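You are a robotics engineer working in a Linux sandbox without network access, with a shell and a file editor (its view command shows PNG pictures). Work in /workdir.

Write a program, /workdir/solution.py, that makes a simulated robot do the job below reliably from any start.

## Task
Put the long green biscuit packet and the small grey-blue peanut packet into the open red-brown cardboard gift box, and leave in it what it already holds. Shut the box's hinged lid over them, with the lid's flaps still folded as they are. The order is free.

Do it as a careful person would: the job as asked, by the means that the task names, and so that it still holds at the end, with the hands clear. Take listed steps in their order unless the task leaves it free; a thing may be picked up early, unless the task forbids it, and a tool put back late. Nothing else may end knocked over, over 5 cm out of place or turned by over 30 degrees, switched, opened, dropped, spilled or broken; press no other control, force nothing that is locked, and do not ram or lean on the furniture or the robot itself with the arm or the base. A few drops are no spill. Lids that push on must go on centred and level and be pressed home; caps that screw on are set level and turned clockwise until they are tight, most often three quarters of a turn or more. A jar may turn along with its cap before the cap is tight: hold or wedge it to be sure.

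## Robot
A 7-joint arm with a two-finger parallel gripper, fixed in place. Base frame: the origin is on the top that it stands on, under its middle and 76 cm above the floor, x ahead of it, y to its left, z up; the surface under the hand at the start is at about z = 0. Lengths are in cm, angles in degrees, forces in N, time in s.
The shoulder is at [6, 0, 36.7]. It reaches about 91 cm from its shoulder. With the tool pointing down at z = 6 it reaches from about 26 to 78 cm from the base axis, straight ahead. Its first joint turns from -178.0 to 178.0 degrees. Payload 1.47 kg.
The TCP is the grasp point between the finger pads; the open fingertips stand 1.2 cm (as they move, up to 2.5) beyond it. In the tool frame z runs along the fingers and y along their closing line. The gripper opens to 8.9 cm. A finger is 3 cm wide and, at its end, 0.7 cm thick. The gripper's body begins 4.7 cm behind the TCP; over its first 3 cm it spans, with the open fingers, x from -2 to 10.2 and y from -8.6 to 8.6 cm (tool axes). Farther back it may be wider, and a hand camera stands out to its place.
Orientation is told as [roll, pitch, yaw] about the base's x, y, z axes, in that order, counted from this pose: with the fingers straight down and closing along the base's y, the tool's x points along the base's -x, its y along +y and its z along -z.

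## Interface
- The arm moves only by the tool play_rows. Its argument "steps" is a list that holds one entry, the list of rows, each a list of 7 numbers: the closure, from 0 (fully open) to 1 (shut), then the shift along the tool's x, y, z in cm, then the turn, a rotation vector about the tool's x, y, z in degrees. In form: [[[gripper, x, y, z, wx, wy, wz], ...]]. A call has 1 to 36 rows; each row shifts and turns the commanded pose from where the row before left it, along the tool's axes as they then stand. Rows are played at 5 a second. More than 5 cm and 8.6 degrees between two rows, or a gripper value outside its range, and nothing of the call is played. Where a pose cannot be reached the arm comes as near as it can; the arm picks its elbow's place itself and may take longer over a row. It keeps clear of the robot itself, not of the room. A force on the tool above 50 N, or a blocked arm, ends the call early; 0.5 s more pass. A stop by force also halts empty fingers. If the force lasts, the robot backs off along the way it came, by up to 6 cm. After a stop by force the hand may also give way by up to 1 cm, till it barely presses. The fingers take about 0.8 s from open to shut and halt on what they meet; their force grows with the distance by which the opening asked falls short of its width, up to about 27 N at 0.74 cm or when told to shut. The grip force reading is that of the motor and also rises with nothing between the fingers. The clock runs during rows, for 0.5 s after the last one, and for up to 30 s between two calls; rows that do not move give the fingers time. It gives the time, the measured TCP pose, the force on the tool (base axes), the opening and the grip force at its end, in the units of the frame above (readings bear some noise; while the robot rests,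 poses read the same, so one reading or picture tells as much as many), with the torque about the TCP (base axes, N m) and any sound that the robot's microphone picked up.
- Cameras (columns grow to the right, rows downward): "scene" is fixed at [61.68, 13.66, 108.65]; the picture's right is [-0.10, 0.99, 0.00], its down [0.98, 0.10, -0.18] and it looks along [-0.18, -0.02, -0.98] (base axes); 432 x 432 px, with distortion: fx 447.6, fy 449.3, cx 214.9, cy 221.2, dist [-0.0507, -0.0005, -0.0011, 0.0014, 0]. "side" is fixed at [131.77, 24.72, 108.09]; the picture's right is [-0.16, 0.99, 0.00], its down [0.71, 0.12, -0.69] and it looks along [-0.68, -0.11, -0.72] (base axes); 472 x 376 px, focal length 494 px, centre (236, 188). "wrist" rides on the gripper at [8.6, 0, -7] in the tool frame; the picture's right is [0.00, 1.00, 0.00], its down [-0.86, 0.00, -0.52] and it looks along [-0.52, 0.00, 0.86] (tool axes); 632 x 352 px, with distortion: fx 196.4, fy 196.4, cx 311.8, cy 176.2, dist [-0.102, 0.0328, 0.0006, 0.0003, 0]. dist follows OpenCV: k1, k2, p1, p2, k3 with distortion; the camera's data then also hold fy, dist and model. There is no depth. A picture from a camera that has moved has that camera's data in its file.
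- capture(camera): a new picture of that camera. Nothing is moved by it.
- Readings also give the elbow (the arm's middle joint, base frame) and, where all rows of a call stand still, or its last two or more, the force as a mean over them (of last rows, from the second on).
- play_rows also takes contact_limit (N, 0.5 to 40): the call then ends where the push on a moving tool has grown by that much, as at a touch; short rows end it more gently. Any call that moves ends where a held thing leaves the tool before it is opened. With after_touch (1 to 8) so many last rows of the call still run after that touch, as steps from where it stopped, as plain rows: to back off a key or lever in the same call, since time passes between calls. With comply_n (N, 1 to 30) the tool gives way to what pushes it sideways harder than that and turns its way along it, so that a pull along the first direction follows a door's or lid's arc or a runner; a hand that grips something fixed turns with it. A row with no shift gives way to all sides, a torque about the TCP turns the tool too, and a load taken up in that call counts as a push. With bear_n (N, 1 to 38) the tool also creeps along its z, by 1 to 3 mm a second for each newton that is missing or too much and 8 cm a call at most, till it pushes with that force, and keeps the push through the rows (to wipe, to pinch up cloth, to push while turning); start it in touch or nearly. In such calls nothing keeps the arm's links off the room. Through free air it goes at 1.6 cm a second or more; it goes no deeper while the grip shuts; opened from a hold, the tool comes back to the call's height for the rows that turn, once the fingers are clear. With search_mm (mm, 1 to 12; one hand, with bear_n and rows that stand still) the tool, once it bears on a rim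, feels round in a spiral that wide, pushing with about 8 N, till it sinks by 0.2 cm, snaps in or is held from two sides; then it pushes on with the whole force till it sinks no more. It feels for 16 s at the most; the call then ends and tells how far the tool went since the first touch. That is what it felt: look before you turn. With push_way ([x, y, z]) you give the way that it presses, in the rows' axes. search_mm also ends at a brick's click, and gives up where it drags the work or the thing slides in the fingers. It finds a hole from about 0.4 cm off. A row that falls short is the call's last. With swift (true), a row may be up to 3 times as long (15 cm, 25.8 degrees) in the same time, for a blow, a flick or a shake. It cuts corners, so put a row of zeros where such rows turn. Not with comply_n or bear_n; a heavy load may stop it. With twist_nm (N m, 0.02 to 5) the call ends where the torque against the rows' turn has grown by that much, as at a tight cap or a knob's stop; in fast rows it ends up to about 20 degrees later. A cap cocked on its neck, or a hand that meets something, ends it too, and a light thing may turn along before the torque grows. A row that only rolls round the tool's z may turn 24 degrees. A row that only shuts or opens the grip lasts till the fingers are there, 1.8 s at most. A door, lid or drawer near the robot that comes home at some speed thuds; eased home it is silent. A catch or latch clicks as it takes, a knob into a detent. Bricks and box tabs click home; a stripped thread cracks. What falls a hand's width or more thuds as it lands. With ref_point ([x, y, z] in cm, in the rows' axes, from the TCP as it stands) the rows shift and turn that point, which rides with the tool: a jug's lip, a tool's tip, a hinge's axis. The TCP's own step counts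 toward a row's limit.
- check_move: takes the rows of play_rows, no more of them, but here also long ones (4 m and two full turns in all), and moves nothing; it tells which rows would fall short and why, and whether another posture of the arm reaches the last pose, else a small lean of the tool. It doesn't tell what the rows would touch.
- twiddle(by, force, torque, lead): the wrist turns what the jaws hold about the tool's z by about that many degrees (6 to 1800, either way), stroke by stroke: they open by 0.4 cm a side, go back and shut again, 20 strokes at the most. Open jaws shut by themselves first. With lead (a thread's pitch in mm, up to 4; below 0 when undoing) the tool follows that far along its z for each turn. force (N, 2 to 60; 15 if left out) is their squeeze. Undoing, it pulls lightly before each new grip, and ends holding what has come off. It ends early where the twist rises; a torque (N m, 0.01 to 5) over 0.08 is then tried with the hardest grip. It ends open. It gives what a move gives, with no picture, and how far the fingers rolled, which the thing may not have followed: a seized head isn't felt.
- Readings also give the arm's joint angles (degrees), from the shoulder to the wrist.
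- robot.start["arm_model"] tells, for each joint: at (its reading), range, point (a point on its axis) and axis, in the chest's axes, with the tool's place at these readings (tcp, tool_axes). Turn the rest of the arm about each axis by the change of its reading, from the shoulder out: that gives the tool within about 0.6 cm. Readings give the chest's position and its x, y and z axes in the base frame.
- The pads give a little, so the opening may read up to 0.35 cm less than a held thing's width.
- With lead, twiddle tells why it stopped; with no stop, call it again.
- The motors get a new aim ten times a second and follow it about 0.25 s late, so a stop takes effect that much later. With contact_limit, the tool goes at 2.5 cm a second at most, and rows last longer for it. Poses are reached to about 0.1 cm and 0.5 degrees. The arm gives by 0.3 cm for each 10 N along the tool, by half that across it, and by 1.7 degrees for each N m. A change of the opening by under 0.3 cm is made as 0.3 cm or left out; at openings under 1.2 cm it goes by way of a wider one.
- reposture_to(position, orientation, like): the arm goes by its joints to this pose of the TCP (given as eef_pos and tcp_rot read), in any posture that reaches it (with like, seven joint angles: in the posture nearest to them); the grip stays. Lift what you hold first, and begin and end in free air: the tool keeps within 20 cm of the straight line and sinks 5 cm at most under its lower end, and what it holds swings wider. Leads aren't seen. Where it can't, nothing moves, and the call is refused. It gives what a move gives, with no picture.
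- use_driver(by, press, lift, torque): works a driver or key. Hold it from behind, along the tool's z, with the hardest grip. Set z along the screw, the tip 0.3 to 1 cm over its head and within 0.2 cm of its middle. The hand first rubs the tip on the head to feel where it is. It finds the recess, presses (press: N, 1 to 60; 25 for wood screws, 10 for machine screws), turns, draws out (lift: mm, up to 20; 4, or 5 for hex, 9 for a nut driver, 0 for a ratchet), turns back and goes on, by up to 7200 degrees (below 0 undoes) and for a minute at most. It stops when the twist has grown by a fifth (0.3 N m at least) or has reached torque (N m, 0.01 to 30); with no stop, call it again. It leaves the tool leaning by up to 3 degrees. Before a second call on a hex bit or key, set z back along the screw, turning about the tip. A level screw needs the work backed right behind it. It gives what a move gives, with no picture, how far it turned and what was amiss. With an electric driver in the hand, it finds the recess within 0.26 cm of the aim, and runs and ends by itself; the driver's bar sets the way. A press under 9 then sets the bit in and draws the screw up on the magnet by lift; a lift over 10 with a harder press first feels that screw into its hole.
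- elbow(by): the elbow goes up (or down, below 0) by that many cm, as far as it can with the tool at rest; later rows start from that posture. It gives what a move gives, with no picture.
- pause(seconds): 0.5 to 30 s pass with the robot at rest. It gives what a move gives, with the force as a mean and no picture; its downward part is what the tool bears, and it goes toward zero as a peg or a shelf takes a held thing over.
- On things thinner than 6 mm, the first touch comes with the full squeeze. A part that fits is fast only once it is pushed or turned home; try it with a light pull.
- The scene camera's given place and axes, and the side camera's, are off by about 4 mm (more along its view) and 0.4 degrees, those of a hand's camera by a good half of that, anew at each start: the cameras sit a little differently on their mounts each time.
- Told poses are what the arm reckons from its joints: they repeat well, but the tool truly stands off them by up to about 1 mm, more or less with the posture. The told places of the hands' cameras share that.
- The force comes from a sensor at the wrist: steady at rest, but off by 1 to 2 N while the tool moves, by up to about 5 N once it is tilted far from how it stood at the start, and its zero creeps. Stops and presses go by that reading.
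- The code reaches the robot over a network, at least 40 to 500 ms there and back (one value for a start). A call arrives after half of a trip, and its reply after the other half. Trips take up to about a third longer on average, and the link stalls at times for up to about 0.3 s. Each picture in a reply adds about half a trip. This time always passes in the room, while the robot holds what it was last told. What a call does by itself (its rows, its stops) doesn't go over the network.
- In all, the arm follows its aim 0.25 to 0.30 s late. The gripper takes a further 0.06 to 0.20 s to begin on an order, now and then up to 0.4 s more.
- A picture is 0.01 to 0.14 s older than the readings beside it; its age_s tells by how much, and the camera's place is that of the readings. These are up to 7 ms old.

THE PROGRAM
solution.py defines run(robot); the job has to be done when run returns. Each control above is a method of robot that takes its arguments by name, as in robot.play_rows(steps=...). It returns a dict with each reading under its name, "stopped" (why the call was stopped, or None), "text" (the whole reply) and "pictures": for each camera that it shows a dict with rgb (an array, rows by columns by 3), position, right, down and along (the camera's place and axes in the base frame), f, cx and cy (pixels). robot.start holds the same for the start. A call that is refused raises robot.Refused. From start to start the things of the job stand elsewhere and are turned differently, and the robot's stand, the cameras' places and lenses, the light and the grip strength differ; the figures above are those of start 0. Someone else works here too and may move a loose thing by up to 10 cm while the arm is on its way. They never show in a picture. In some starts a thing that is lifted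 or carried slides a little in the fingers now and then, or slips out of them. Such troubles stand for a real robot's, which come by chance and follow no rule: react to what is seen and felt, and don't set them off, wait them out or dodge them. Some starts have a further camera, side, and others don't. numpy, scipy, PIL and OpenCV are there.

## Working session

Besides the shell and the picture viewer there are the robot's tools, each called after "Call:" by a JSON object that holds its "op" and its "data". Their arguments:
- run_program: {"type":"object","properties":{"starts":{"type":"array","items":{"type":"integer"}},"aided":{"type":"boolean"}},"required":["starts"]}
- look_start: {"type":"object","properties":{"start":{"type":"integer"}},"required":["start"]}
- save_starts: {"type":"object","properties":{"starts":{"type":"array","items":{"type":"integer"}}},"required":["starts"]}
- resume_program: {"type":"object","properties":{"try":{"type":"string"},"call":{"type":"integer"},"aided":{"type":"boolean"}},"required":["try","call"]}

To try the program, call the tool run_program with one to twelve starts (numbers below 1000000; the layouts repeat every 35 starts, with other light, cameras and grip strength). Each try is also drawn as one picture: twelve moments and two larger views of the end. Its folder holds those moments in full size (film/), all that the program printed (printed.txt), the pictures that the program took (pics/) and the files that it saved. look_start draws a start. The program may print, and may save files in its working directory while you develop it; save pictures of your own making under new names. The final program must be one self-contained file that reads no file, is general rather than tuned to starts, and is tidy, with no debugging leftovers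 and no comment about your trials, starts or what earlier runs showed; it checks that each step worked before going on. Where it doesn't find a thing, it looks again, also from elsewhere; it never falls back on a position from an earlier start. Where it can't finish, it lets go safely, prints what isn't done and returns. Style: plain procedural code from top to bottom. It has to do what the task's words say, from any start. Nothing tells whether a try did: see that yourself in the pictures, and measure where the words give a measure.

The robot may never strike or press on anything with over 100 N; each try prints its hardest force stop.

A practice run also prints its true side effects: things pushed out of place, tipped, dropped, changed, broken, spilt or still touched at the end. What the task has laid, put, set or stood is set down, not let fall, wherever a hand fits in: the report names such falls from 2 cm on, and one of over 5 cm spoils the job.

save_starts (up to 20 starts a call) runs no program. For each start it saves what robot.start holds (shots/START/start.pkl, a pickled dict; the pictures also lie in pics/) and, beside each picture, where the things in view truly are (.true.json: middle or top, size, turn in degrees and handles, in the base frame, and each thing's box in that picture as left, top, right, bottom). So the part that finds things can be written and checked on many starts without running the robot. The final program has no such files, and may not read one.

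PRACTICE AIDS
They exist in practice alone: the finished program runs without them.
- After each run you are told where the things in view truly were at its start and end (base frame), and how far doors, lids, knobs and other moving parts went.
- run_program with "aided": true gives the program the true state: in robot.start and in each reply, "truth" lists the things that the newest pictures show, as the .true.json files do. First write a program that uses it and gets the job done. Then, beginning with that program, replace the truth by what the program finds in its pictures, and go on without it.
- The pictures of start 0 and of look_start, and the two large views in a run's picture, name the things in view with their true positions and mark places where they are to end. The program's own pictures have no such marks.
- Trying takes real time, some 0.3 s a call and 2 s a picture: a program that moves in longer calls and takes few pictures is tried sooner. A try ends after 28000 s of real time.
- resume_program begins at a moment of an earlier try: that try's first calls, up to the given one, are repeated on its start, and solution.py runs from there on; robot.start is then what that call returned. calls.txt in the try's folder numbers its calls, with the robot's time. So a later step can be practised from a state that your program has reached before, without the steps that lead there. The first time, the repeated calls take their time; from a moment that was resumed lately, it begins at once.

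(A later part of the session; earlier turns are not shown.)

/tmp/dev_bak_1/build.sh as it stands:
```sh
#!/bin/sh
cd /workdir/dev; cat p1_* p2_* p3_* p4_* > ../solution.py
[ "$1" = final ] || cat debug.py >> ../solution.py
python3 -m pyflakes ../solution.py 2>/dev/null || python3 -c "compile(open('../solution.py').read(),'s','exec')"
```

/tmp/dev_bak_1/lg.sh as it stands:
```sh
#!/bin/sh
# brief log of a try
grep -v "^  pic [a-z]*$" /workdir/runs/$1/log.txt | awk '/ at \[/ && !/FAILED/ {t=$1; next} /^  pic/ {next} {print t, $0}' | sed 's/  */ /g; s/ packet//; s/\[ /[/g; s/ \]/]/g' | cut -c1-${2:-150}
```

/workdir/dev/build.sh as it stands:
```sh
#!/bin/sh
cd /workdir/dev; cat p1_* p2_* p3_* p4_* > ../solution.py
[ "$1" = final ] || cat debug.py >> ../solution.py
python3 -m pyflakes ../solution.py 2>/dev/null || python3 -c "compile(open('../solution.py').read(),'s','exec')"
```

```bash
cd /workdir && dev/build.sh && cat dev/lg.sh
```

```text
#!/bin/sh
# brief log of a try
awk '/ at \[/ && !/FAILED/ {t=$1; next} /^  pic/ {p=$3; next} {print t, p, $0}' /workdir/runs/$1/log.txt | sed 's/ packet//g; s/  */ /g; s/\[ /[/g; s/ \]/]/g; s/ \[[0-9.]*\]$//' | cut -c1-${2:-150}
```

Call:
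{"op": "run_program", "data": {"starts": [108,112,122,124,125,126,128,131,133,134,135], "aided": true}}

```text
start 108: the program ran to its end; ended at 336 s after 110 calls; force stops 0; side effects: biscuit packet was let fall 3 cm into its place; picture: runs/015_start108/film.png
truly, at the start (base frame, cm): biscuit packet middle [44.8, -50.5, 1.0], turned 43.0 degrees; gift box middle [38.3, -71.6, 3.2], turned -32.0 degrees; peanut packet middle [20.4, -11.8, 1.0], turned 151.0 degrees; box lid middle [42.3, -64.5, 13.0], turned to -10.1 degrees (shut 90.0, open -90.0)
truly, at the end (base frame, cm): biscuit packet middle [39.2, -71.4, 1.8]; gift box middle [38.3, -71.6, 3.2], turned -32.0 degrees; peanut packet middle [15.7, -20.9, 0.8]; box lid middle [42.3, -64.5, 13.0], turned to -10.2 degrees (shut 90.0, open -90.0); gift with a red bow middle [-0.2, -43.6, 10.0], turned 136.0 degrees; maroon gift middle [-0.1, -43.8, 3.2], turned 134.0 degrees; gift with a pink bow middle [-14.0, -57.1, 10.0], turned 134.0 degrees
truly, parts that move: box lid turns from 90 (shut) to -90 (open) degrees: -10.1 at the start, -10.2 to -10.1 on the way, -10.2 at the end; box tuck flap turns from 90 (shut) to 0 (open) degrees: 102 at the start, 102 to 102 on the way, 102 at the end; box left lid wing turns from 90 (shut) to 0 (open) degrees: 88 at the start, 88 to 88 on the way, 88 at the end; box right lid wing turns from 90 (shut) to 0 (open) degrees: 88 at the start, 88 to 88 on the way, 88 at the end; upper blank front wall turns from 90 (shut) to 0 (open) degrees: 0.1 at the start, 0.1 to 0.1 on the way, 0.1 at the end; lower blank front wall turns from 90 (shut) to 0 (open) degrees: -0 at the start, -0 to -0 on the way, -0 at the end; lower blank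 right front tab turns from 90 (shut) to 0 (open) degrees: 0 at the start, 0 to 0 on the way, 0 at the end; upper blank right front tab turns from 90 (shut) to 0 (open) degrees: -0 at the start, -0 to -0 on the way, -0 at the end
drag peanut packet 152.6 True
Not done: the peanut packet could not be put into the box; its lid is left open.
cpu 227

start 112: the program ran to its end; ended at 252 s after 98 calls; force stops 0; side effects: none; picture: runs/015_start112/film.png
truly, at the start (base frame, cm): biscuit packet middle [63.4, 58.1, 1.0], turned -68.0 degrees; gift box middle [47.6, 31.8, 3.2], turned 60.0 degrees; peanut packet middle [28.4, 25.2, 1.0], turned -94.0 degrees; box lid middle [40.4, 35.5, 13.0], turned to -10.0 degrees (shut 90.0, open -90.0); box left lid wing middle [37.9, 27.0, 13.0], turned to 88.0 degrees (shut 90.0, open 0.0); box tuck flap middle [40.5, 35.5, 19.7], turned to 102.0 degrees (shut 90.0, open 0.0); upper blank right front tab middle [54.3, 3.5, 0.2], turned to -0.0 degrees (shut 90.0, open 0.0); lower blank right front tab middle [54.9, 4.9, 0.1], turned to -0.0 degrees (shut 90.0, open 0.0); gift with a red bow middle [29.5, -14.3, 10.0], turned -134.0 degrees; wafer bar middle [44.3, 26.0, 2.5], turned 60.0 degrees; upper blank front wall middle [62.2, 12.2, 0.2], turned to 0.0 degrees (shut 90.0, open 0.0); handful of shredded paper middle [45.4, 28.0, 0.9], turned 60.0 degrees; lower blank front wall middle [63.0, 13.3, 0.1], turned to 0.0 degrees (shut 90.0, open 0.0); lower blank right wall middle [62.3, -2.2, 0.1], turned to 0.0 degrees (shut 90.0, open 0.0); upper blank right wall middle [61.9, -3.3, 0.2], turned to 0.0 degrees (shut 90.0, open 0.0); maroon gift middle [29.7, -14.3, 3.2], turned -135.0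 degrees
truly, at the end (base frame, cm): biscuit packet middle [49.9, 34.2, 1.0]; gift box middle [47.7, 31.8, 3.2], turned 60.0 degrees; peanut packet middle [47.3, 32.9, 2.7]; box lid middle [47.4, 31.5, 6.4], turned to 90.0 degrees (shut 90.0, open -90.0); box tuck flap middle [53.0, 28.2, 5.1], turned to 102.0 degrees (shut 90.0, open 0.0); box left lid wing middle [42.7, 24.2, 4.4], turned to 88.0 degrees (shut 90.0, open 0.0); box right lid wing middle [51.4, 39.2, 4.4], turned to 88.0 degrees (shut 90.0, open 0.0); wafer bar middle [44.3, 26.0, 2.5], turned 60.0 degrees; handful of shredded paper middle [45.4, 28.0, 0.9], turned 60.0 degrees; lower blank front wall middle [63.0, 13.3, 0.1], turned to 0.0 degrees (shut 90.0, open 0.0); upper blank front wall middle [62.2, 12.2, 0.2], turned to 0.0 degrees (shut 90.0, open 0.0); upper blank left front tab middle [69.6, 21.2, 0.2], turned to 0.0 degrees (shut 90.0, open 0.0); lower blank left front tab middle [70.7, 22.1, 0.1], turned to 0.0 degrees (shut 90.0, open 0.0); lower blank right front tab middle [54.9, 4.9, 0.1], turned to -0.0 degrees (shut 90.0, open 0.0); upper blank right front tab middle [54.3, 3.5, 0.2], turned to -0.0 degrees (shut 90.0, open 0.0)
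truly, parts that move: box lid turns from 90 (shut) to -90 (open) degrees: -10 at the start, -10 to 90 on the way, 90 at the end; box left lid wing turns from 90 (shut) to 0 (open) degrees: 88 at the start, 88 to 88 on the way, 88 at the end; box tuck flap turns from 90 (shut) to 0 (open) degrees: 102 at the start, 102 to 102 on the way, 102 at the end; upper blank right front tab turns from 90 (shut) to 0 (open) degrees: -0 at the start, -0 to -0 on the way, -0 at the end; lower blank right front tab turns from 90 (shut) to 0 (open) degrees: -0 at the start, -0 to -0 on the way, -0 at the end; upper blank front wall turns from 90 (shut) to 0 (open) degrees: 0 at the start, 0 to 0 on the way, 0 at the end; lower blank front wall turns from 90 (shut) to 0 (open) degrees: 0 at the start, 0 to 0 on the way, 0 at the end; lower blank right wall turns from 90 (shut) to 0 (open) degrees: 0 at the start, 0 to 0 on the way, 0 at the end
drag biscuit packet 83.7 True
Done: both packets are in the box and its lid is shut.
cpu 80

start 122: the program ran to its end; ended at 189 s after 93 calls; force stops 0; side effects: none; picture: runs/015_start122/film.png
truly, at the start (base frame, cm): biscuit packet middle [34.3, 26.5, 1.0], turned -44.0 degrees; gift box middle [48.8, 22.0, 3.2], turned 37.0 degrees; peanut packet middle [26.5, 16.8, 1.0], turned -40.0 degrees; box lid middle [43.6, 28.2, 13.0], turned to -10.0 degrees (shut 90.0, open -90.0); gift with a red bow middle [29.5, -14.3, 10.0], turned -134.0 degrees; box left lid wing middle [37.9, 21.3, 13.0], turned to 88.0 degrees (shut 90.0, open 0.0); box tuck flap middle [43.6, 28.1, 19.7], turned to 102.0 degrees (shut 90.0, open 0.0); maroon gift middle [29.7, -14.3, 3.2], turned -135.0 degrees; gift with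 a pink bow middle [43.0, -28.1, 10.0], turned -136.0 degrees; tape roll middle [57.4, -20.6, 7.8], turned to -0.0 degrees (shut 0.0, open 360.0); upper blank right front tab middle [54.3, 3.5, 0.2], turned to -0.0 degrees (shut 90.0, open 0.0); wafer bar middle [43.4, 17.9, 2.5], turned 37.0 degrees; tape dispenser middle [55.1, -17.6, 4.5], turned -142.0 degrees; lower blank right front tab middle [54.9, 4.9, 0.1], turned to -0.0 degrees (shut 90.0, open 0.0); handful of shredded paper middle [45.2, 19.3, 0.9], turned 37.0 degrees; gift with a pink knot middle [43.1, -27.9, 3.2], turned -134.0 degrees
truly, at the end (base frame, cm): gift box middle [48.8, 22.0, 3.2], turned 37.0 degrees; peanut packet middle [50.7, 23.6, 2.8]; box lid middle [48.4, 21.8, 6.4], turned to 90.0 degrees (shut 90.0, open -90.0); box tuck flap middle [52.3, 16.6, 5.1], turned to 102.0 degrees (shut 90.0, open 0.0); box left lid wing middle [41.2, 16.9, 4.4], turned to 88.0 degrees (shut 90.0, open 0.0); box right lid wing middle [55.1, 27.3, 4.4], turned to 88.0 degrees (shut 90.0, open 0.0); wafer bar middle [43.4, 17.9, 2.5], turned 37.0 degrees; handful of shredded paper middle [45.2, 19.3, 0.9], turned 37.0 degrees; upper blank front wall middle [62.2, 12.2, 0.2], turned to 0.0 degrees (shut 90.0, open 0.0); lower blank front wall middle [63.0, 13.3, 0.1], turned to 0.0 degrees (shut 90.0, open 0.0); lower blank right front tab middle [54.9, 4.9, 0.1], turned to -0.0 degrees (shut 90.0, open 0.0); upper blank right front tab middle [54.3, 3.5, 0.2], turned to -0.0 degrees (shut 90.0, open 0.0); upper blank left front tab middle [69.6, 21.2, 0.2], turned to 0.0 degrees (shut 90.0, open 0.0); lower blank left front tab middle [70.7, 22.1, 0.1], turned to 0.0 degrees (shut 90.0, open 0.0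); flat box blank middle [69.7, 5.7, 0.2], turned -131.0 degrees; lower blank right wall middle [62.3, -2.2, 0.1], turned to 0.0 degrees (shut 90.0, open 0.0)
truly, parts that move: box lid turns from 90 (shut) to -90 (open) degrees: -10 at the start, -10 to 90 on the way, 90 at the end; box left lid wing turns from 90 (shut) to 0 (open) degrees: 88 at the start, 88 to 88 on the way, 88 at the end; box tuck flap turns from 90 (shut) to 0 (open) degrees: 102 at the start, 102 to 102 on the way, 102 at the end; tape roll turns from 0 (shut) to 360 (open) degrees: -0 at the start, -0 to -0 on the way, -0 at the end; upper blank right front tab turns from 90 (shut) to 0 (open) degrees: -0 at the start, -0 to -0 on the way, -0 at the end; lower blank right front tab turns from 90 (shut) to 0 (open) degrees: -0 at the start, -0 to -0 on the way, -0 at the end; box right lid wing turns from 90 (shut) to 0 (open) degrees: 88 at the start, 88 to 88 on the way, 88 at the end; upper blank front wall turns from 90 (shut) to 0 (open) degrees: 0 at the start, 0 to 0 on the way, 0 at the end
drag biscuit packet 65.3 True
Done: both packets are in the box and its lid is shut.
cpu 65

start 124: the program ran to its end; ended at 203 s after 92 calls; force stops 0; side effects: none; picture: runs/015_start124/film.png
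truly, at the start (base frame, cm): biscuit packet middle [27.4, -41.5, 1.0], turned -20.0 degrees; gift box middle [32.2, -63.0, 3.2], turned -132.0 degrees; peanut packet middle [7.5, -20.5, 1.0], turned -94.0 degrees; box lid middle [38.4, -68.2, 13.0], turned to -10.0 degrees (shut 90.0, open -90.0); piece of tape middle [-13.2, -51.7, 7.6], turned 127.0 degrees; gift with a red bow middle [-14.4, -29.5, 10.0], turned 136.0 degrees; upper blank right front tab middle [3.5, -54.3, 0.2], turned to -0.0 degrees (shut 90.0, open 0.0); lower blank right front tab middle [4.9, -54.9, 0.1], turned to -0.0 degrees (shut 90.0, open 0.0); tape roll middle [-20.6, -57.4, 7.8], turned to -0.0 degrees (shut 0.0, open 360.0); tape dispenser middle [-17.6, -55.1, 4.5], turned 127.0 degrees; upper blank right wall middle [-3.4, -61.9, 0.2], turned to 0.0 degrees (shut 90.0, open 0.0); lower blank right wall middle [-2.2, -62.3, 0.1], turned to 0.0 degrees (shut 90.0, open 0.0); gift with a pink bow middle [-28.1, -43.0, 10.0], turned 134.0 degrees; upper blank front wall middle [12.2, -62.2, 0.2], turned to 0.0 degrees (shut 90.0, open 0.0); maroon gift middle [-14.3, -29.7, 3.2], turned 134.0 degrees; lower blank front wall middle [13.3, -63.0, 0.1], turned to 0.0 degrees (shut 90.0, open 0.0)
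truly, at the end (base frame, cm): biscuit packet middle [30.2, -65.3, 1.0]; gift box middle [32.2, -63.0, 3.2], turned -132.0 degrees; peanut packet middle [31.6, -65.7, 2.7]; box lid middle [32.5, -62.8, 6.4], turned to 90.0 degrees (shut 90.0, open -90.0); box tuck flap middle [27.7, -58.4, 5.1], turned to 102.0 degrees (shut 90.0, open 0.0); box left lid wing middle [38.6, -56.6, 4.4], turned to 88.0 degrees (shut 90.0, open 0.0); wafer bar middle [36.7, -58.1, 2.5], turned -132.0 degrees; box right lid wing middle [27.0, -69.5, 4.4], turned to 88.0 degrees (shut 90.0, open 0.0); handful of shredded paper middle [35.1, -59.8, 0.9], turned -132.0 degrees; upper blank left front tab middle [21.2, -69.6, 0.2], turned to 0.0 degrees (shut 90.0, open 0.0); lower blank left front tab middle [22.1, -70.8, 0.1], turned to 0.0 degrees (shut 90.0, open 0.0); lower blank front wall middle [13.3, -63.0, 0.1], turned to 0.0 degrees (shut 90.0, open 0.0); upper blank front wall middle [12.2, -62.2, 0.2], turned to 0.0 degrees (shut 90.0, open 0.0); upper blank left wall middle [14.7, -77.5, 0.2], turned to 0.0 degrees (shut 90.0, open 0.0); lower blank left wall middle [15.3, -78.4, 0.1], turned to 0.0 degrees (shut 90.0, open 0.0); flat box blank middle [5.7, -69.7, 0.2], turned 139.0 degrees
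truly, parts that move: box lid turns from 90 (shut) to -90 (open) degrees: -10 at the start, -10 to 90 on the way, 90 at the end; upper blank right front tab turns from 90 (shut) to 0 (open) degrees: -0 at the start, -0 to -0 on the way, -0 at the end; lower blank right front tab turns from 90 (shut) to 0 (open) degrees: -0 at the start, -0 to -0 on the way, -0 at the end; tape roll turns from 0 (shut) to 360 (open) degrees: -0 at the start, -0 to -0 on the way, -0 at the end; upper blank right wall turns from 90 (shut) to 0 (open) degrees: 0 at the start, 0 to 0 on the way, 0 at the end; lower blank right wall turns from 90 (shut) to 0 (open) degrees: 0 at the start, 0 to 0 on the way, 0 at the end; upper blank front wall turns from 90 (shut) to 0 (open) degrees: 0 at the start, 0 to 0 on the way, 0 at the end; lower blank front wall turns from 90 (shut) to 0 (open) degrees: 0 at the start, 0 to 0 on the way, 0 at the end
drag peanut packet 123.1 True
Done: both packets are in the box and its lid is shut.
cpu 72

start 125: the program ran to its end; ended at 206 s after 93 calls; force stops 0; side effects: none; picture: runs/015_start125/film.png
truly, at the start (base frame, cm): biscuit packet middle [48.7, -42.5, 1.0], turned -170.0 degrees; gift box middle [9.1, -40.5, 3.2], turned 162.0 degrees; peanut packet middle [11.1, -17.7, 1.0], turned -96.0 degrees; box lid middle [7.0, -48.3, 13.0], turned to -10.0 degrees (shut 90.0, open -90.0); box left lid wing middle [15.9, -49.0, 13.0], turned to 88.0 degrees (shut 90.0, open 0.0); box tuck flap middle [7.0, -48.2, 19.7], turned to 102.0 degrees (shut 90.0, open 0.0); wafer bar middle [15.5, -42.5, 2.5], turned 162.0 degrees; handful of shredded paper middle [13.3, -41.8, 0.9], turned 162.0 degrees
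truly, at the end (base frame, cm): biscuit packet middle [5.7, -39.5, 1.0]; gift box middle [9.1, -40.5, 3.2], turned 162.0 degrees; peanut packet middle [8.3, -40.0, 2.8]; box lid middle [9.4, -40.7, 6.4], turned to 90.0 degrees (shut 90.0, open -90.0); box tuck flap middle [11.5, -34.4, 5.1], turned to 102.0 degrees (shut 90.0, open 0.0); box right lid wing middle [1.1, -38.3, 4.4], turned to 88.0 degrees (shut 90.0, open 0.0); box left lid wing middle [17.6, -43.7, 4.4], turned to 88.0 degrees (shut 90.0, open 0.0); wafer bar middle [15.5, -42.5, 2.5], turned 162.0 degrees; handful of shredded paper middle [13.3, -41.8, 0.9], turned 162.0 degrees; gift with a red bow middle [-14.4, -29.5, 10.0], turned 136.0 degrees; upper blank right front tab middle [3.5, -54.3, 0.2], turned to -0.0 degrees (shut 90.0, open 0.0); lower blank right front tab middle [4.9, -54.9, 0.1], turned to -0.0 degrees (shut 90.0, open 0.0); piece of tape middle [-13.2, -51.7, 7.6], turned 127.0 degrees; maroon gift middle [-14.3, -29.7, 3.2], turned 134.0 degrees; upper blank front wall middle [12.2, -62.2, 0.2], turned to 0.0 degrees (shut 90.0, open 0.0); lower blank front wall middle [13.3, -63.0, 0.1], turned to 0.0 degrees (shut 90.0, open 0.0)
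truly, parts that move: box lid turns from 90 (shut) to -90 (open) degrees: -10 at the start, -10 to 90 on the way, 90 at the end; box left lid wing turns from 90 (shut) to 0 (open) degrees: 88 at the start, 88 to 88 on the way, 88 at the end; box tuck flap turns from 90 (shut) to 0 (open) degrees: 102 at the start, 102 to 102 on the way, 102 at the end; box right lid wing turns from 90 (shut) to 0 (open) degrees: 88 at the start, 88 to 88 on the way, 88 at the end; upper blank right front tab turns from 90 (shut) to 0 (open) degrees: -0 at the start, -0 to -0 on the way, -0 at the end; lower blank right front tab turns from 90 (shut) to 0 (open) degrees: -0 at the start, -0 to -0 on the way, -0 at the end; upper blank right wall turns from 90 (shut) to 0 (open) degrees: 0 at the start, 0 to 0 on the way, 0 at the end; upper blank front wall turns from 90 (shut) to 0 (open) degrees: 0 at the start, 0 to 0 on the way, 0 at the end
drag peanut packet 121.3 True
Done: both packets are in the box and its lid is shut.
cpu 66

start 126: the program ran to its end; ended at 281 s after 88 calls; force stops 0; side effects: none; picture: runs/015_start126/film.png
truly, at the start (base frame, cm): biscuit packet middle [66.7, 55.2, 1.0], turned 94.0 degrees; gift box middle [58.9, 36.3, 3.2], turned 33.0 degrees; peanut packet middle [25.2, 16.2, 1.0], turned -77.0 degrees; box lid middle [54.2, 42.9, 13.0], turned to -10.0 degrees (shut 90.0, open -90.0); gift with a red bow middle [50.7, 6.9, 10.0], turned -134.0 degrees; gift with a pink bow middle [64.2, -6.9, 10.0], turned -136.0 degrees; maroon gift middle [50.9, 6.9, 3.2], turned -135.0 degrees; piece of tape middle [72.9, 8.0, 7.6], turned -142.0 degrees; gift with a pink knot middle [64.3, -6.7, 3.2], turned -134.0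 degrees; box left lid wing middle [48.0, 36.4, 13.0], turned to 88.0 degrees (shut 90.0, open 0.0); tape roll middle [78.6, 0.6, 7.8], turned to -0.0 degrees (shut 0.0, open 360.0); box tuck flap middle [54.2, 42.8, 19.7], turned to 102.0 degrees (shut 90.0, open 0.0); tape dispenser middle [76.3, 3.6, 4.5], turned -142.0 degrees
truly, at the end (base frame, cm): biscuit packet middle [67.0, 55.2, 0.8]; gift box middle [58.9, 36.3, 3.2], turned 33.0 degrees; peanut packet middle [62.6, 37.8, 1.1]; box lid middle [54.2, 42.9, 13.0], turned to -10.0 degrees (shut 90.0, open -90.0); box tuck flap middle [54.2, 42.8, 19.7], turned to 102.0 degrees (shut 90.0, open 0.0); box left lid wing middle [48.0, 36.4, 13.0], turned to 88.0 degrees (shut 90.0, open 0.0); box right lid wing middle [62.6, 45.9, 13.0], turned to 88.0 degrees (shut 90.0, open 0.0); wafer bar middle [53.2, 32.7, 2.5], turned 33.0 degrees; handful of shredded paper middle [55.2, 33.9, 0.9], turned 33.0 degrees; lower blank right front tab middle [76.1, 26.1, 0.1], turned to -0.0 degrees (shut 90.0, open 0.0); upper blank right front tab middle [75.5, 24.7, 0.2], turned to -0.0 degrees (shut 90.0, open 0.0); gift with a red bow middle [50.7, 6.9, 10.0], turned -134.0 degrees; upper blank front wall middle [83.4, 33.4, 0.2], turned to 0.0 degrees (shut 90.0, open 0.0); lower blank front wall middle [84.2, 34.5, 0.1], turned to 0.0 degrees (shut 90.0, open 0.0); piece of tape middle [72.9, 8.0, 7.6], turned -142.0 degrees; maroon gift middle [50.9, 6.9, 3.2], turned -135.0 degrees
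truly, parts that move: box lid turns from 90 (shut) to -90 (open) degrees: -10 at the start, -10 to -10 on the way, -10 at the end; box left lid wing turns from 90 (shut) to 0 (open) degrees: 88 at the start, 88 to 88 on the way, 88 at the end; tape roll turns from 0 (shut) to 360 (open) degrees: -0 at the start, -0 to -0 on the way, -0 at the end; box tuck flap turns from 90 (shut) to 0 (open) degrees: 102 at the start, 102 to 102 on the way, 102 at the end; box right lid wing turns from 90 (shut) to 0 (open) degrees: 88 at the start, 88 to 88 on the way, 88 at the end; upper blank right front tab turns from 90 (shut) to 0 (open) degrees: -0 at the start, -0 to -0 on the way, -0 at the end; lower blank right front tab turns from 90 (shut) to 0 (open) degrees: -0 at the start, -0 to -0 on the way, -0 at the end; upper blank front wall turns from 90 (shut) to 0 (open) degrees: 0 at the start, 0 to 0 on the way, 0 at the end
drag biscuit packet 84.0 True
drag biscuit packet 138.4 True
drag biscuit packet 192.6 True
drag biscuit packet 198.9 False
Not done: the biscuit packet could not be put into the box; its lid is left open.
cpu 162

start 128: the program ran to its end; ended at 237 s after 93 calls; force stops 0; side effects: none; picture: runs/015_start128/film.png
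truly, at the start (base frame, cm): biscuit packet middle [85.4, -1.1, 1.0], turned -159.0 degrees; gift box middle [80.7, -19.5, 3.2], turned -89.0 degrees; peanut packet middle [33.8, -4.8, 1.0], turned 151.0 degrees; box lid middle [88.8, -19.0, 13.0], turned to -10.0 degrees (shut 90.0, open -90.0); box left lid wing middle [86.6, -10.3, 13.0], turned to 88.0 degrees (shut 90.0, open 0.0); box tuck flap middle [88.6, -19.0, 19.7], turned to 102.0 degrees (shut 90.0, open 0.0); gift with a red bow middle [30.7, -31.0, 10.0], turned -179.0 degrees
truly, at the end (base frame, cm): biscuit packet middle [81.2, -22.6, 1.0]; gift box middle [80.7, -19.5, 3.2], turned -89.0 degrees; peanut packet middle [80.8, -22.1, 2.8]; box lid middle [80.8, -19.1, 6.4], turned to 90.0 degrees (shut 90.0, open -90.0); box tuck flap middle [74.2, -19.2, 5.1], turned to 102.0 degrees (shut 90.0, open 0.0); box right lid wing middle [81.3, -27.8, 4.4], turned to 88.0 degrees (shut 90.0, open 0.0); box left lid wing middle [81.0, -10.4, 4.4], turned to 88.0 degrees (shut 90.0, open 0.0); wafer bar middle [80.6, -12.8, 2.5], turned -89.0 degrees; handful of shredded paper middle [80.6, -15.1, 0.9], turned -89.0 degrees; upper blank front wall middle [72.6, -35.4, 0.2], turned to 0.0 degrees (shut 90.0, open 0.0); lower blank front wall middle [74.0, -35.2, 0.1], turned to 0.0 degrees (shut 90.0, open 0.0); upper blank left front tab middle [84.2, -34.3, 0.2], turned to 0.0 degrees (shut 90.0, open 0.0); lower blank left front tab middle [85.7, -34.4, 0.1], turned to 0.0 degrees (shut 90.0, open 0.0); lower blank right front tab middle [62.3, -35.4, 0.1], turned to -0.0 degrees (shut 90.0, open 0.0); upper blank right front tab middle [60.9, -36.0, 0.2], turned to -0.0 degrees (shut 90.0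, open 0.0); flat box blank middle [73.3, -45.3, 0.2], turned -176.0 degrees
truly, parts that move: box lid turns from 90 (shut) to -90 (open) degrees: -10 at the start, -10 to 90 on the way, 90 at the end; box left lid wing turns from 90 (shut) to 0 (open) degrees: 88 at the start, 88 to 88 on the way, 88 at the end; box tuck flap turns from 90 (shut) to 0 (open) degrees: 102 at the start, 102 to 102 on the way, 102 at the end; box right lid wing turns from 90 (shut) to 0 (open) degrees: 88 at the start, 88 to 88 on the way, 88 at the end; lower blank front wall turns from 90 (shut) to 0 (open) degrees: 0 at the start, 0 to 0 on the way, 0 at the end; upper blank front wall turns from 90 (shut) to 0 (open) degrees: 0 at the start, 0 to 0 on the way, 0 at the end; upper blank left front tab turns from 90 (shut) to 0 (open) degrees: 0 at the start, 0 to 0 on the way, 0 at the end; lower blank left front tab turns from 90 (shut) to 0 (open) degrees: 0 at the start, 0 to 0 on the way, 0 at the end
drag biscuit packet 81.0 True
Done: both packets are in the box and its lid is shut.
cpu 84

start 131: the program ran to its end; ended at 224 s after 93 calls; force stops 0; side effects: none; picture: runs/015_start131/film.png
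truly, at the start (base frame, cm): biscuit packet middle [88.4, 3.9, 1.0], turned 74.0 degrees; gift box middle [84.3, -17.4, 3.2], turned 172.0 degrees; peanut packet middle [35.2, 6.4, 1.0], turned 4.0 degrees; box lid middle [83.5, -25.4, 13.0], turned to -10.0 degrees (shut 90.0, open -90.0); gift with a red bow middle [40.7, -31.0, 10.0], turned -179.0 degrees; gift with a pink bow middle [40.5, -50.3, 10.0], turned 179.0 degrees; maroon gift middle [40.9, -31.1, 3.2], turned 179.0 degrees; gift with a pink knot middle [40.7, -50.2, 3.2], turned -180.0 degrees
truly, at the end (base frame, cm): biscuit packet middle [83.2, -16.4, 1.9]; gift box middle [84.3, -17.4, 3.2], turned 172.0 degrees; peanut packet middle [81.0, -18.0, 2.8]; box lid middle [84.7, -17.5, 6.4], turned to 90.0 degrees (shut 90.0, open -90.0); box tuck flap middle [85.6, -11.0, 5.1], turned to 102.0 degrees (shut 90.0, open 0.0); box left lid wing middle [93.2, -19.2, 4.4], turned to 88.0 degrees (shut 90.0, open 0.0); wafer bar middle [90.9, -18.3, 2.5], turned 172.0 degrees; handful of shredded paper middle [88.6, -18.0, 0.9], turned 172.0 degrees; upper blank front wall middle [82.6, -35.4, 0.2], turned to 0.0 degrees (shut 90.0, open 0.0); lower blank front wall middle [84.0, -35.2, 0.1], turned to 0.0 degrees (shut 90.0, open 0.0); lower blank right front tab middle [72.3, -35.4, 0.1], turned to -0.0 degrees (shut 90.0, open 0.0); upper blank right front tab middle [70.9, -36.0, 0.2], turned to -0.0 degrees (shut 90.0, open 0.0); upper blank left front tab middle [94.2, -34.3, 0.2], turned to 0.0 degrees (shut 90.0, open 0.0); lower blank left front tab middle [95.7, -34.4, 0.1], turned to 0.0 degrees (shut 90.0, open 0.0); flat box blank middle [83.3, -45.3, 0.2], turned -176.0 degrees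; lower blank right wall middle [72.5, -45.6, 0.1], turned to 0.0 degrees (shut 90.0, open 0.0)
truly, parts that move: box lid turns from 90 (shut) to -90 (open) degrees: -10 at the start, -10 to 90 on the way, 90 at the end; box tuck flap turns from 90 (shut) to 0 (open) degrees: 102 at the start, 102 to 102 on the way, 102 at the end; box right lid wing turns from 90 (shut) to 0 (open) degrees: 88 at the start, 88 to 88 on the way, 88 at the end; box left lid wing turns from 90 (shut) to 0 (open) degrees: 88 at the start, 88 to 88 on the way, 88 at the end; upper blank front wall turns from 90 (shut) to 0 (open) degrees: 0 at the start, 0 to 0 on the way, 0 at the end; lower blank front wall turns from 90 (shut) to 0 (open) degrees: 0 at the start, 0 to 0 on the way, 0 at the end; lower blank right front tab turns from 90 (shut) to 0 (open) degrees: -0 at the start, -0 to -0 on the way, -0 at the end; upper blank right front tab turns from 90 (shut) to 0 (open) degrees: -0 at the start, -0 to -0 on the way, -0 at the end
drag biscuit packet 75.1 True
Done: both packets are in the box and its lid is shut.
cpu 87

start 133: the program ran to its end; ended at 258 s after 106 calls; force stops 0; side effects: none; picture: runs/015_start133/film.png
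truly, at the start (base frame, cm): biscuit packet middle [86.7, -4.6, 1.0], turned 90.0 degrees; gift box middle [69.3, -18.3, 3.2], turned -73.0 degrees; peanut packet middle [19.9, 8.8, 1.0], turned -133.0 degrees; box lid middle [76.9, -15.5, 13.0], turned to -10.0 degrees (shut 90.0, open -90.0)
truly, at the end (base frame, cm): biscuit packet middle [70.0, -21.5, 1.0]; gift box middle [69.3, -18.3, 3.2], turned -73.0 degrees; peanut packet middle [69.4, -21.5, 2.8]; box lid middle [69.3, -17.9, 6.4], turned to 90.0 degrees (shut 90.0, open -90.0); box tuck flap middle [63.0, -19.9, 5.1], turned to 102.0 degrees (shut 90.0, open 0.0); box left lid wing middle [67.0, -9.5, 4.4], turned to 88.0 degrees (shut 90.0, open 0.0); box right lid wing middle [72.3, -26.1, 4.4], turned to 88.0 degrees (shut 90.0, open 0.0); wafer bar middle [67.3, -11.9, 2.5], turned -73.0 degrees; handful of shredded paper middle [68.0, -14.1, 0.9], turned -73.0 degrees; upper blank left front tab middle [74.2, -34.3, 0.2], turned to 0.0 degrees (shut 90.0, open 0.0); lower blank left front tab middle [75.7, -34.4, 0.1], turned to 0.0 degrees (shut 90.0, open 0.0); lower blank front wall middle [64.0, -35.2, 0.1], turned to 0.0 degrees (shut 90.0, open 0.0); upper blank front wall middle [62.6, -35.4, 0.2], turned to 0.0 degrees (shut 90.0, open 0.0); lower blank right front tab middle [52.3, -35.4, 0.1], turned to -0.0 degrees (shut 90.0, open 0.0); upper blank right front tab middle [50.9, -36.0, 0.2], turned to -0.0 degrees (shut 90.0, open 0.0); upper blank left wall middle [75.2, -44.5, 0.2], turned to 0.0 degrees (shut 90.0, open 0.0)
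truly, parts that move: box lid turns from 90 (shut) to -90 (open) degrees: -10 at the start, -10 to 90 on the way, 90 at the end; box tuck flap turns from 90 (shut) to 0 (open) degrees: 102 at the start, 102 to 102 on the way, 102 at the end; box right lid wing turns from 90 (shut) to 0 (open) degrees: 88 at the start, 88 to 88 on the way, 88 at the end; box left lid wing turns from 90 (shut) to 0 (open) degrees: 88 at the start, 88 to 88 on the way, 88 at the end; lower blank front wall turns from 90 (shut) to 0 (open) degrees: 0 at the start, 0 to 0 on the way, 0 at the end; upper blank front wall turns from 90 (shut) to 0 (open) degrees: 0 at the start, 0 to 0 on the way, 0 at the end; upper blank left front tab turns from 90 (shut) to 0 (open) degrees: 0 at the start, 0 to 0 on the way, 0 at the end; lower blank left front tab turns from 90 (shut) to 0 (open) degrees: 0 at the start, 0 to 0 on the way, 0 at the end
drag biscuit packet 72.5 True
drag peanut packet 181.4 True
Done: both packets are in the box and its lid is shut.
cpu 101

start 134: the program ran to its end; ended at 287 s after 122 calls; force stops 0; side effects: none; picture: runs/015_start134/film.png
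truly, at the start (base frame, cm): biscuit packet middle [55.1, 41.7, 1.0], turned -86.0 degrees; gift box middle [37.5, 13.2, 3.2], turned 133.0 degrees; peanut packet middle [20.9, 6.6, 1.0], turned -154.0 degrees; box lid middle [31.8, 7.4, 13.0], turned to -10.0 degrees (shut 90.0, open -90.0); box right lid wing middle [27.4, 15.2, 13.0], turned to 88.0 degrees (shut 90.0, open 0.0); box tuck flap middle [31.9, 7.5, 19.7], turned to 102.0 degrees (shut 90.0, open 0.0); box left lid wing middle [39.2, 2.4, 13.0], turned to 88.0 degrees (shut 90.0, open 0.0)
truly, at the end (base frame, cm): biscuit packet middle [35.3, 15.2, 1.0]; gift box middle [37.5, 13.2, 3.2], turned 133.0 degrees; peanut packet middle [36.0, 13.3, 2.8]; box lid middle [37.7, 12.8, 6.4], turned to 90.0 degrees (shut 90.0, open -90.0); box tuck flap middle [42.4, 17.2, 5.1], turned to 108.6 degrees (shut 90.0, open 0.0); box left lid wing middle [43.3, 6.2, 4.4], turned to 88.0 degrees (shut 90.0, open 0.0); wafer bar middle [42.1, 8.2, 2.5], turned 133.0 degrees; handful of shredded paper middle [40.5, 9.9, 0.9], turned 133.0 degrees; lower blank right front tab middle [58.4, 8.4, 0.1], turned to -0.0 degrees (shut 90.0, open 0.0); upper blank right front tab middle [57.9, 7.0, 0.2], turned to -0.0 degrees (shut 90.0, open 0.0); gift with a red bow middle [33.0, -10.8, 10.0], turned -134.0 degrees; upper blank front wall middle [65.7, 15.7, 0.2], turned to 0.0 degrees (shut 90.0, open 0.0); piece of tape middle [55.2, -9.7, 7.6], turned -142.0 degrees; lower blank front wall middle [66.6, 16.9, 0.1], turned to 0.0 degrees (shut 90.0, open 0.0); maroon gift middle [33.2, -10.7, 3.2], turned -135.0 degrees; lower blank right wall middle [65.8, 1.4, 0.1], turned to 0.0 degrees (shut 90.0, open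 0.0)
truly, parts that move: box lid turns from 90 (shut) to -90 (open) degrees: -10 at the start, -10 to 90 on the way, 90 at the end; box right lid wing turns from 90 (shut) to 0 (open) degrees: 88 at the start, 88 to 88 on the way, 88 at the end; box tuck flap turns from 90 (shut) to 0 (open) degrees: 102 at the start, 102 to 108.6 on the way, 108.6 at the end; box left lid wing turns from 90 (shut) to 0 (open) degrees: 88 at the start, 88 to 88 on the way, 88 at the end; upper blank right front tab turns from 90 (shut) to 0 (open) degrees: -0 at the start, -0 to -0 on the way, -0 at the end; lower blank right front tab turns from 90 (shut) to 0 (open) degrees: -0 at the start, -0 to -0 on the way, -0 at the end; upper blank front wall turns from 90 (shut) to 0 (open) degrees: 0 at the start, 0 to 0 on the way, 0 at the end; lower blank front wall turns from 90 (shut) to 0 (open) degrees: 0 at the start, 0 to 0 on the way, 0 at the end
box again 69.1
drag peanut packet 136.6 False
box again 191.3
box again 237.3
Done: both packets are in the box and its lid is shut.
cpu 117

start 135: the program ran to its end; ended at 246 s after 105 calls; force stops 0; side effects: none; picture: runs/015_start135/film.png
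truly, at the start (base frame, cm): biscuit packet middle [46.5, -33.9, 1.0], turned -62.0 degrees; gift box middle [27.3, -54.2, 3.2], turned -116.0 degrees; peanut packet middle [15.6, -15.1, 1.0], turned -101.0 degrees; box lid middle [34.8, -57.3, 13.0], turned to -10.0 degrees (shut 90.0, open -90.0); box left lid wing middle [36.7, -48.6, 13.0], turned to 88.0 degrees (shut 90.0, open 0.0); box tuck flap middle [34.7, -57.3, 19.7], turned to 102.0 degrees (shut 90.0, open 0.0); wafer bar middle [30.3, -48.1, 2.5], turned -116.0 degrees
truly, at the end (base frame, cm): biscuit packet middle [25.3, -57.9, 1.0]; gift box middle [27.3, -54.2, 3.2], turned -116.0 degrees; peanut packet middle [25.2, -54.2, 2.6]; box lid middle [27.6, -53.9, 6.4], turned to 90.0 degrees (shut 90.0, open -90.0); box tuck flap middle [21.7, -51.0, 5.1], turned to 102.1 degrees (shut 90.0, open 0.0); box right lid wing middle [24.1, -61.8, 4.4], turned to 88.0 degrees (shut 90.0, open 0.0); box left lid wing middle [31.7, -46.2, 4.4], turned to 88.0 degrees (shut 90.0, open 0.0); wafer bar middle [30.3, -48.1, 2.5], turned -116.0 degrees; handful of shredded paper middle [29.3, -50.1, 0.9], turned -116.0 degrees; upper blank left front tab middle [21.2, -69.6, 0.2], turned to 0.0 degrees (shut 90.0, open 0.0); lower blank front wall middle [13.3, -63.0, 0.1], turned to 0.0 degrees (shut 90.0, open 0.0); lower blank left front tab middle [22.1, -70.8, 0.1], turned to 0.0 degrees (shut 90.0, open 0.0); upper blank front wall middle [12.2, -62.2, 0.2], turned to 0.0 degrees (shut 90.0, open 0.0); lower blank right front tab middle [4.9, -54.9, 0.1], turned to -0.0 degrees (shut 90.0, open 0.0); upper blank right front tab middle [3.5, -54.3, 0.2], turned to -0.0 degrees (shut 90.0, open 0.0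); upper blank left wall middle [14.7, -77.5, 0.2], turned to 0.0 degrees (shut 90.0, open 0.0)
truly, parts that move: box lid turns from 90 (shut) to -90 (open) degrees: -10 at the start, -10.1 to 90 on the way, 90 at the end; box left lid wing turns from 90 (shut) to 0 (open) degrees: 88 at the start, 88 to 88 on the way, 88 at the end; box tuck flap turns from 90 (shut) to 0 (open) degrees: 102 at the start, 102 to 102.1 on the way, 102.1 at the end; box right lid wing turns from 90 (shut) to 0 (open) degrees: 88 at the start, 88 to 88 on the way, 88 at the end; upper blank front wall turns from 90 (shut) to 0 (open) degrees: 0 at the start, 0 to 0 on the way, 0 at the end; lower blank front wall turns from 90 (shut) to 0 (open) degrees: 0 at the start, 0 to 0 on the way, 0 at the end; upper blank left front tab turns from 90 (shut) to 0 (open) degrees: 0 at the start, 0 to 0 on the way, 0 at the end; lower blank left front tab turns from 90 (shut) to 0 (open) degrees: 0 at the start, 0 to 0 on the way, 0 at the end
drag peanut packet 124.0 True
drag peanut packet 167.9 True
Done: both packets are in the box and its lid is shut.
cpu 81
```

```bash
cd /workdir/dev && ./lg.sh 015_start108 170
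```

```text
 #2 find_boxes (100.00) -> (([38.3 -71.3 -34. 100.] 0.84) ([38.3 -71.3 326. 100.] 0.84) ([38.3 -71.3 326. 100.] 0.84) ([38.3 -71.3 -34. 100.] 0.84))
18.1 #6 mount_error ([38.3 -71.3 -34. 100.]) -> [0. 0. 0. 0. 0. 0.]
18.1 #6 fit_box 4 ([38. -71.53 -32.5 100.] 0.83) before 383/494 after 411
18.1 #6 fit_box_and_lid ([38.3 -71.3 -34. 100.]) -> ([38. -71.53 -32.5 100.] 0.83)
18.1 #6 inspect_box ([38.3 -71.3 -34. 100.]) -> ({} {} {} {})
18.1 #9 find_packets (biscuit) -> (([44.8 -51. 40. 1.3] 0.82) ([12.4 -36. 40. 1.3] 0.40) ([-6.2 -58.8 80. 1.3] 0.31) ([20.8 -13.2 280. 1.3] 0.30))
34.8 #11 fit_packet (biscuit [44.8 -51. 40. 1.3] 14.00) -> ([44.8 -50.3 42. 1.3] 0.82)
34.8 #11 fit_packet (biscuit [44.8 -51. 40. 1.3] 14.00) -> ([44.8 -50.35 42. 1.3] 0.82)
34.8 #11 right_colour (biscuit [44.8 -50.35 42. 1.3]) -> True
34.8 #11 plan_transfer (biscuit [44.8 -50.35 42. 1.3]) -> ([183.36 7.01 -1.97 0.36 -1.14 -0.37 5.21 -92.05 -3.49 -23.29] 7.88)
57.5 #12 fit_box 1 ([37.92 -71.38 -32.9 100.] 0.92) before 114/127 after 116
57.5 #12 box_moved () -> False
60.3 #13 fit_packet (biscuit [44.8 -50.35 42. 1.3] 3.00) -> ([44.75 -50.25 42. 1.3] 0.75)
60.3 #13 lies_at (biscuit [44.8 -50.35 42. 1.3]) -> True
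71.4 #15 held [0.03 -0.01 0.11] swing -0.2 q 0.98
74.3 #15 plan_place (biscuit <15>) -> ([-0.14 0.2 4.77 -92.4 -11.1 -30.44] 7.12)
74.3 #15 in_reach () -> True
83.6 #16 held [-0.01 0.08 -0.02] swing 0.0 q 0.88
83.6 #17 fit_box 1 ([38.08 -71.31 -32.15 100.] 0.39) before 39/57 after 47
83.6 #17 box_moved () -> False
87.5 #18 held [-0.05 0. 0.07] swing 0.1 q 0.97
94.5 #18 lay_in_box (biscuit) -> True
98.9 #19 fit_packet (biscuit [38. -71.53 -32.5 100.] 6.00 -0.70) -> ([39.75 -71.38 328. 1.3] 0.63)
98.9 #19_in_box (biscuit) -> [39.75 -71.38 328. 1.4]
98.9 #22 find_packets (peanut) -> (([20.2 -12.6 140. 1.3] 0.79) ([45.4 -52.2 260. 1.3] 0.47) ([13. -38.4 40. 1.3] 0.45) ([47.2 -45. 0. 1.3] 0.44))
110.2 #24 fit_packet (peanut [20.2 -12.6 140. 1.3] 14.00) -> ([14.5 -23.25 272. 1.3] 0.26)
110.2 #24 fit_packet (peanut [20.2 -12.6 140. 1.3] 14.00) -> ([20.35 -11.8 148. 1.3] 0.85)
110.2 #24 right_colour (peanut [20.35 -11.8 148. 1.3]) -> True
110.2 #24 plan_transfer (peanut [20.35 -11.8 148. 1.3]) -> ([171.64 -19.9 -3.66 0.17 -0.43 -0.12 5.48 -100.49 -22.72 -29.19] 8.07)
110.2 #24 awkward 2.21
110.2 #24 plan_drag (peanut [20.35 -11.8 148. 1.3]) -> ((([31.43 -14.38 28.] <3>) ([24.32 -12.67 11.49] <3>) ([22.16 -12.15 6.49] <3>) ([20.87 -11.84 3.49] <3>)) 0.49 0.5
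138.9 #25 fit_packet (peanut [20.35 -11.8 148. 1.3] 3.00) -> ([20.3 -11.3 144. 1.3] 0.83)
138.9 #25 lies_at (peanut [20.35 -11.8 148. 1.3]) -> True
152.6 #28 find_packets (peanut) -> (([15.4 -21.6 140. 1.3] 0.82) ([47.2 -45. 0. 1.3] 0.44) ([-25.4 -31.2 180. 1.3] 0.40) ([18.4 -67.2 60. 1.3] 0.39))
159.3 #30 fit_packet (peanut [15.4 -21.6 140. 1.3] 14.00) -> ([15.55 -20.8 146. 1.3] 0.87)
159.3 #30 fit_packet (peanut [15.4 -21.6 140. 1.3] 14.00) -> ([15.55 -20.8 146. 1.3] 0.88)
159.3 #30 right_colour (peanut [15.55 -20.8 146. 1.3]) -> True
159.3 #30 plan_transfer (peanut [15.55 -20.8 146. 1.3]) -> ([-1.33 -5.59 1.63 0.19 -0.13 0.23 5.77 -98.85 -16.23 -27.62] 6.23)
159.3 #33 find_packets (peanut) -> (([15.4 -21.6 140. 1.3] 0.84) ([47.2 -45. 0. 1.3] 0.44) ([32.2 -10.2 320. 1.3] 0.42) ([26.2 -45.6 0. 1.3] 0.41))
187.9 #35 fit_packet (peanut [15.4 -21.6 140. 1.3] 14.00) -> ([15.55 -20.8 146. 1.3] 0.88)
187.9 #35 fit_packet (peanut [15.4 -21.6 140. 1.3] 14.00) -> ([15.55 -20.8 146. 1.3] 0.88)
187.9 #35 right_colour (peanut [15.55 -20.8 146. 1.3]) -> True
187.9 #35 plan_transfer (peanut [15.55 -20.8 146. 1.3]) -> ([-1.33 -5.59 1.63 0.19 -0.13 0.23 5.77 -98.85 -16.23 -27.62] 6.23)
187.9 #38 find_packets (peanut) -> (([15.4 -21.6 140. 1.3] 0.84) ([47.2 -45. 0. 1.3] 0.44) ([32.2 -10.2 320. 1.3] 0.42) ([26.2 -45.6 0. 1.3] 0.41))
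217.1 #40 fit_packet (peanut [15.4 -21.6 140. 1.3] 14.00) -> ([15.55 -20.8 146. 1.3] 0.88)
217.1 #40 fit_packet (peanut [15.4 -21.6 140. 1.3] 14.00) -> ([15.55 -20.8 146. 1.3] 0.88)
217.1 #40 right_colour (peanut [15.55 -20.8 146. 1.3]) -> True
217.1 #40 plan_transfer (peanut [15.55 -20.8 146. 1.3]) -> ([-1.33 -5.59 1.63 0.19 -0.13 0.23 5.77 -98.85 -16.23 -27.62] 6.23)
217.1 #43 find_packets (peanut) -> (([15.4 -21.6 140. 1.3] 0.84) ([47.2 -45. 0. 1.3] 0.44) ([32.2 -10.2 320. 1.3] 0.42) ([26.2 -45.6 0. 1.3] 0.41))
242.8 #45 fit_packet (peanut [15.4 -21.6 140. 1.3] 14.00) -> ([15.55 -20.8 146. 1.3] 0.89)
242.8 #45 fit_packet (peanut [15.4 -21.6 140. 1.3] 14.00) -> ([15.55 -20.8 146. 1.3] 0.88)
242.8 #45 right_colour (peanut [15.55 -20.8 146. 1.3]) -> True
242.8 #45 plan_transfer (peanut [15.55 -20.8 146. 1.3]) -> ([-1.33 -5.59 1.63 0.19 -0.13 0.23 5.77 -98.85 -16.23 -27.62] 6.23)
242.8 #48 find_packets (peanut) -> (([15.4 -21.6 140. 1.3] 0.84) ([47.2 -45. 0. 1.3] 0.44) ([32.2 -10.2 320. 1.3] 0.42) ([26.2 -45.6 0. 1.3] 0.41))
264.5 #50 fit_packet (peanut [15.4 -21.6 140. 1.3] 14.00) -> ([15.55 -20.8 146. 1.3] 0.88)
264.5 #50 fit_packet (peanut [15.4 -21.6 140. 1.3] 14.00) -> ([15.55 -20.8 146. 1.3] 0.88)
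264.5 #50 right_colour (peanut [15.55 -20.8 146. 1.3]) -> True
264.5 #50 plan_transfer (peanut [15.55 -20.8 146. 1.3]) -> ([-1.33 -5.59 1.63 0.19 -0.13 0.23 5.77 -98.85 -16.23 -27.62] 6.23)
264.5 #53 find_packets (peanut) -> (([15.4 -21.6 140. 1.3] 0.84) ([47.2 -45. 0. 1.3] 0.45) ([32.2 -10.2 320. 1.3] 0.42) ([26.2 -45.6 0. 1.3] 0.41))
291.4 #55 fit_packet (peanut [15.4 -21.6 140. 1.3] 14.00) -> ([15.55 -20.8 146. 1.3] 0.88)
291.4 #55 fit_packet (peanut [15.4 -21.6 140. 1.3] 14.00) -> ([15.55 -20.8 146. 1.3] 0.88)
291.4 #55 right_colour (peanut [15.55 -20.8 146. 1.3]) -> True
291.4 #55 plan_transfer (peanut [15.55 -20.8 146. 1.3]) -> ([-1.33 -5.59 1.63 0.19 -0.13 0.23 5.77 -98.85 -16.23 -27.62] 6.23)
291.4 #58 find_packets (peanut) -> (([15.4 -21.6 140. 1.3] 0.84) ([47.2 -45. 0. 1.3] 0.44) ([32.2 -10.2 320. 1.3] 0.42) ([26.2 -45.6 0. 1.3] 0.41))
319.1 #60 fit_packet (peanut [15.4 -21.6 140. 1.3] 14.00) -> ([15.55 -20.8 146. 1.3] 0.88)
319.1 #60 fit_packet (peanut [15.4 -21.6 140. 1.3] 14.00) -> ([15.55 -20.8 146. 1.3] 0.88)
319.1 #60 right_colour (peanut [15.55 -20.8 146. 1.3]) -> True
319.1 #60 plan_transfer (peanut [15.55 -20.8 146. 1.3]) -> ([-1.33 -5.59 1.63 0.19 -0.13 0.23 5.77 -98.85 -16.23 -27.62] 6.23)
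```

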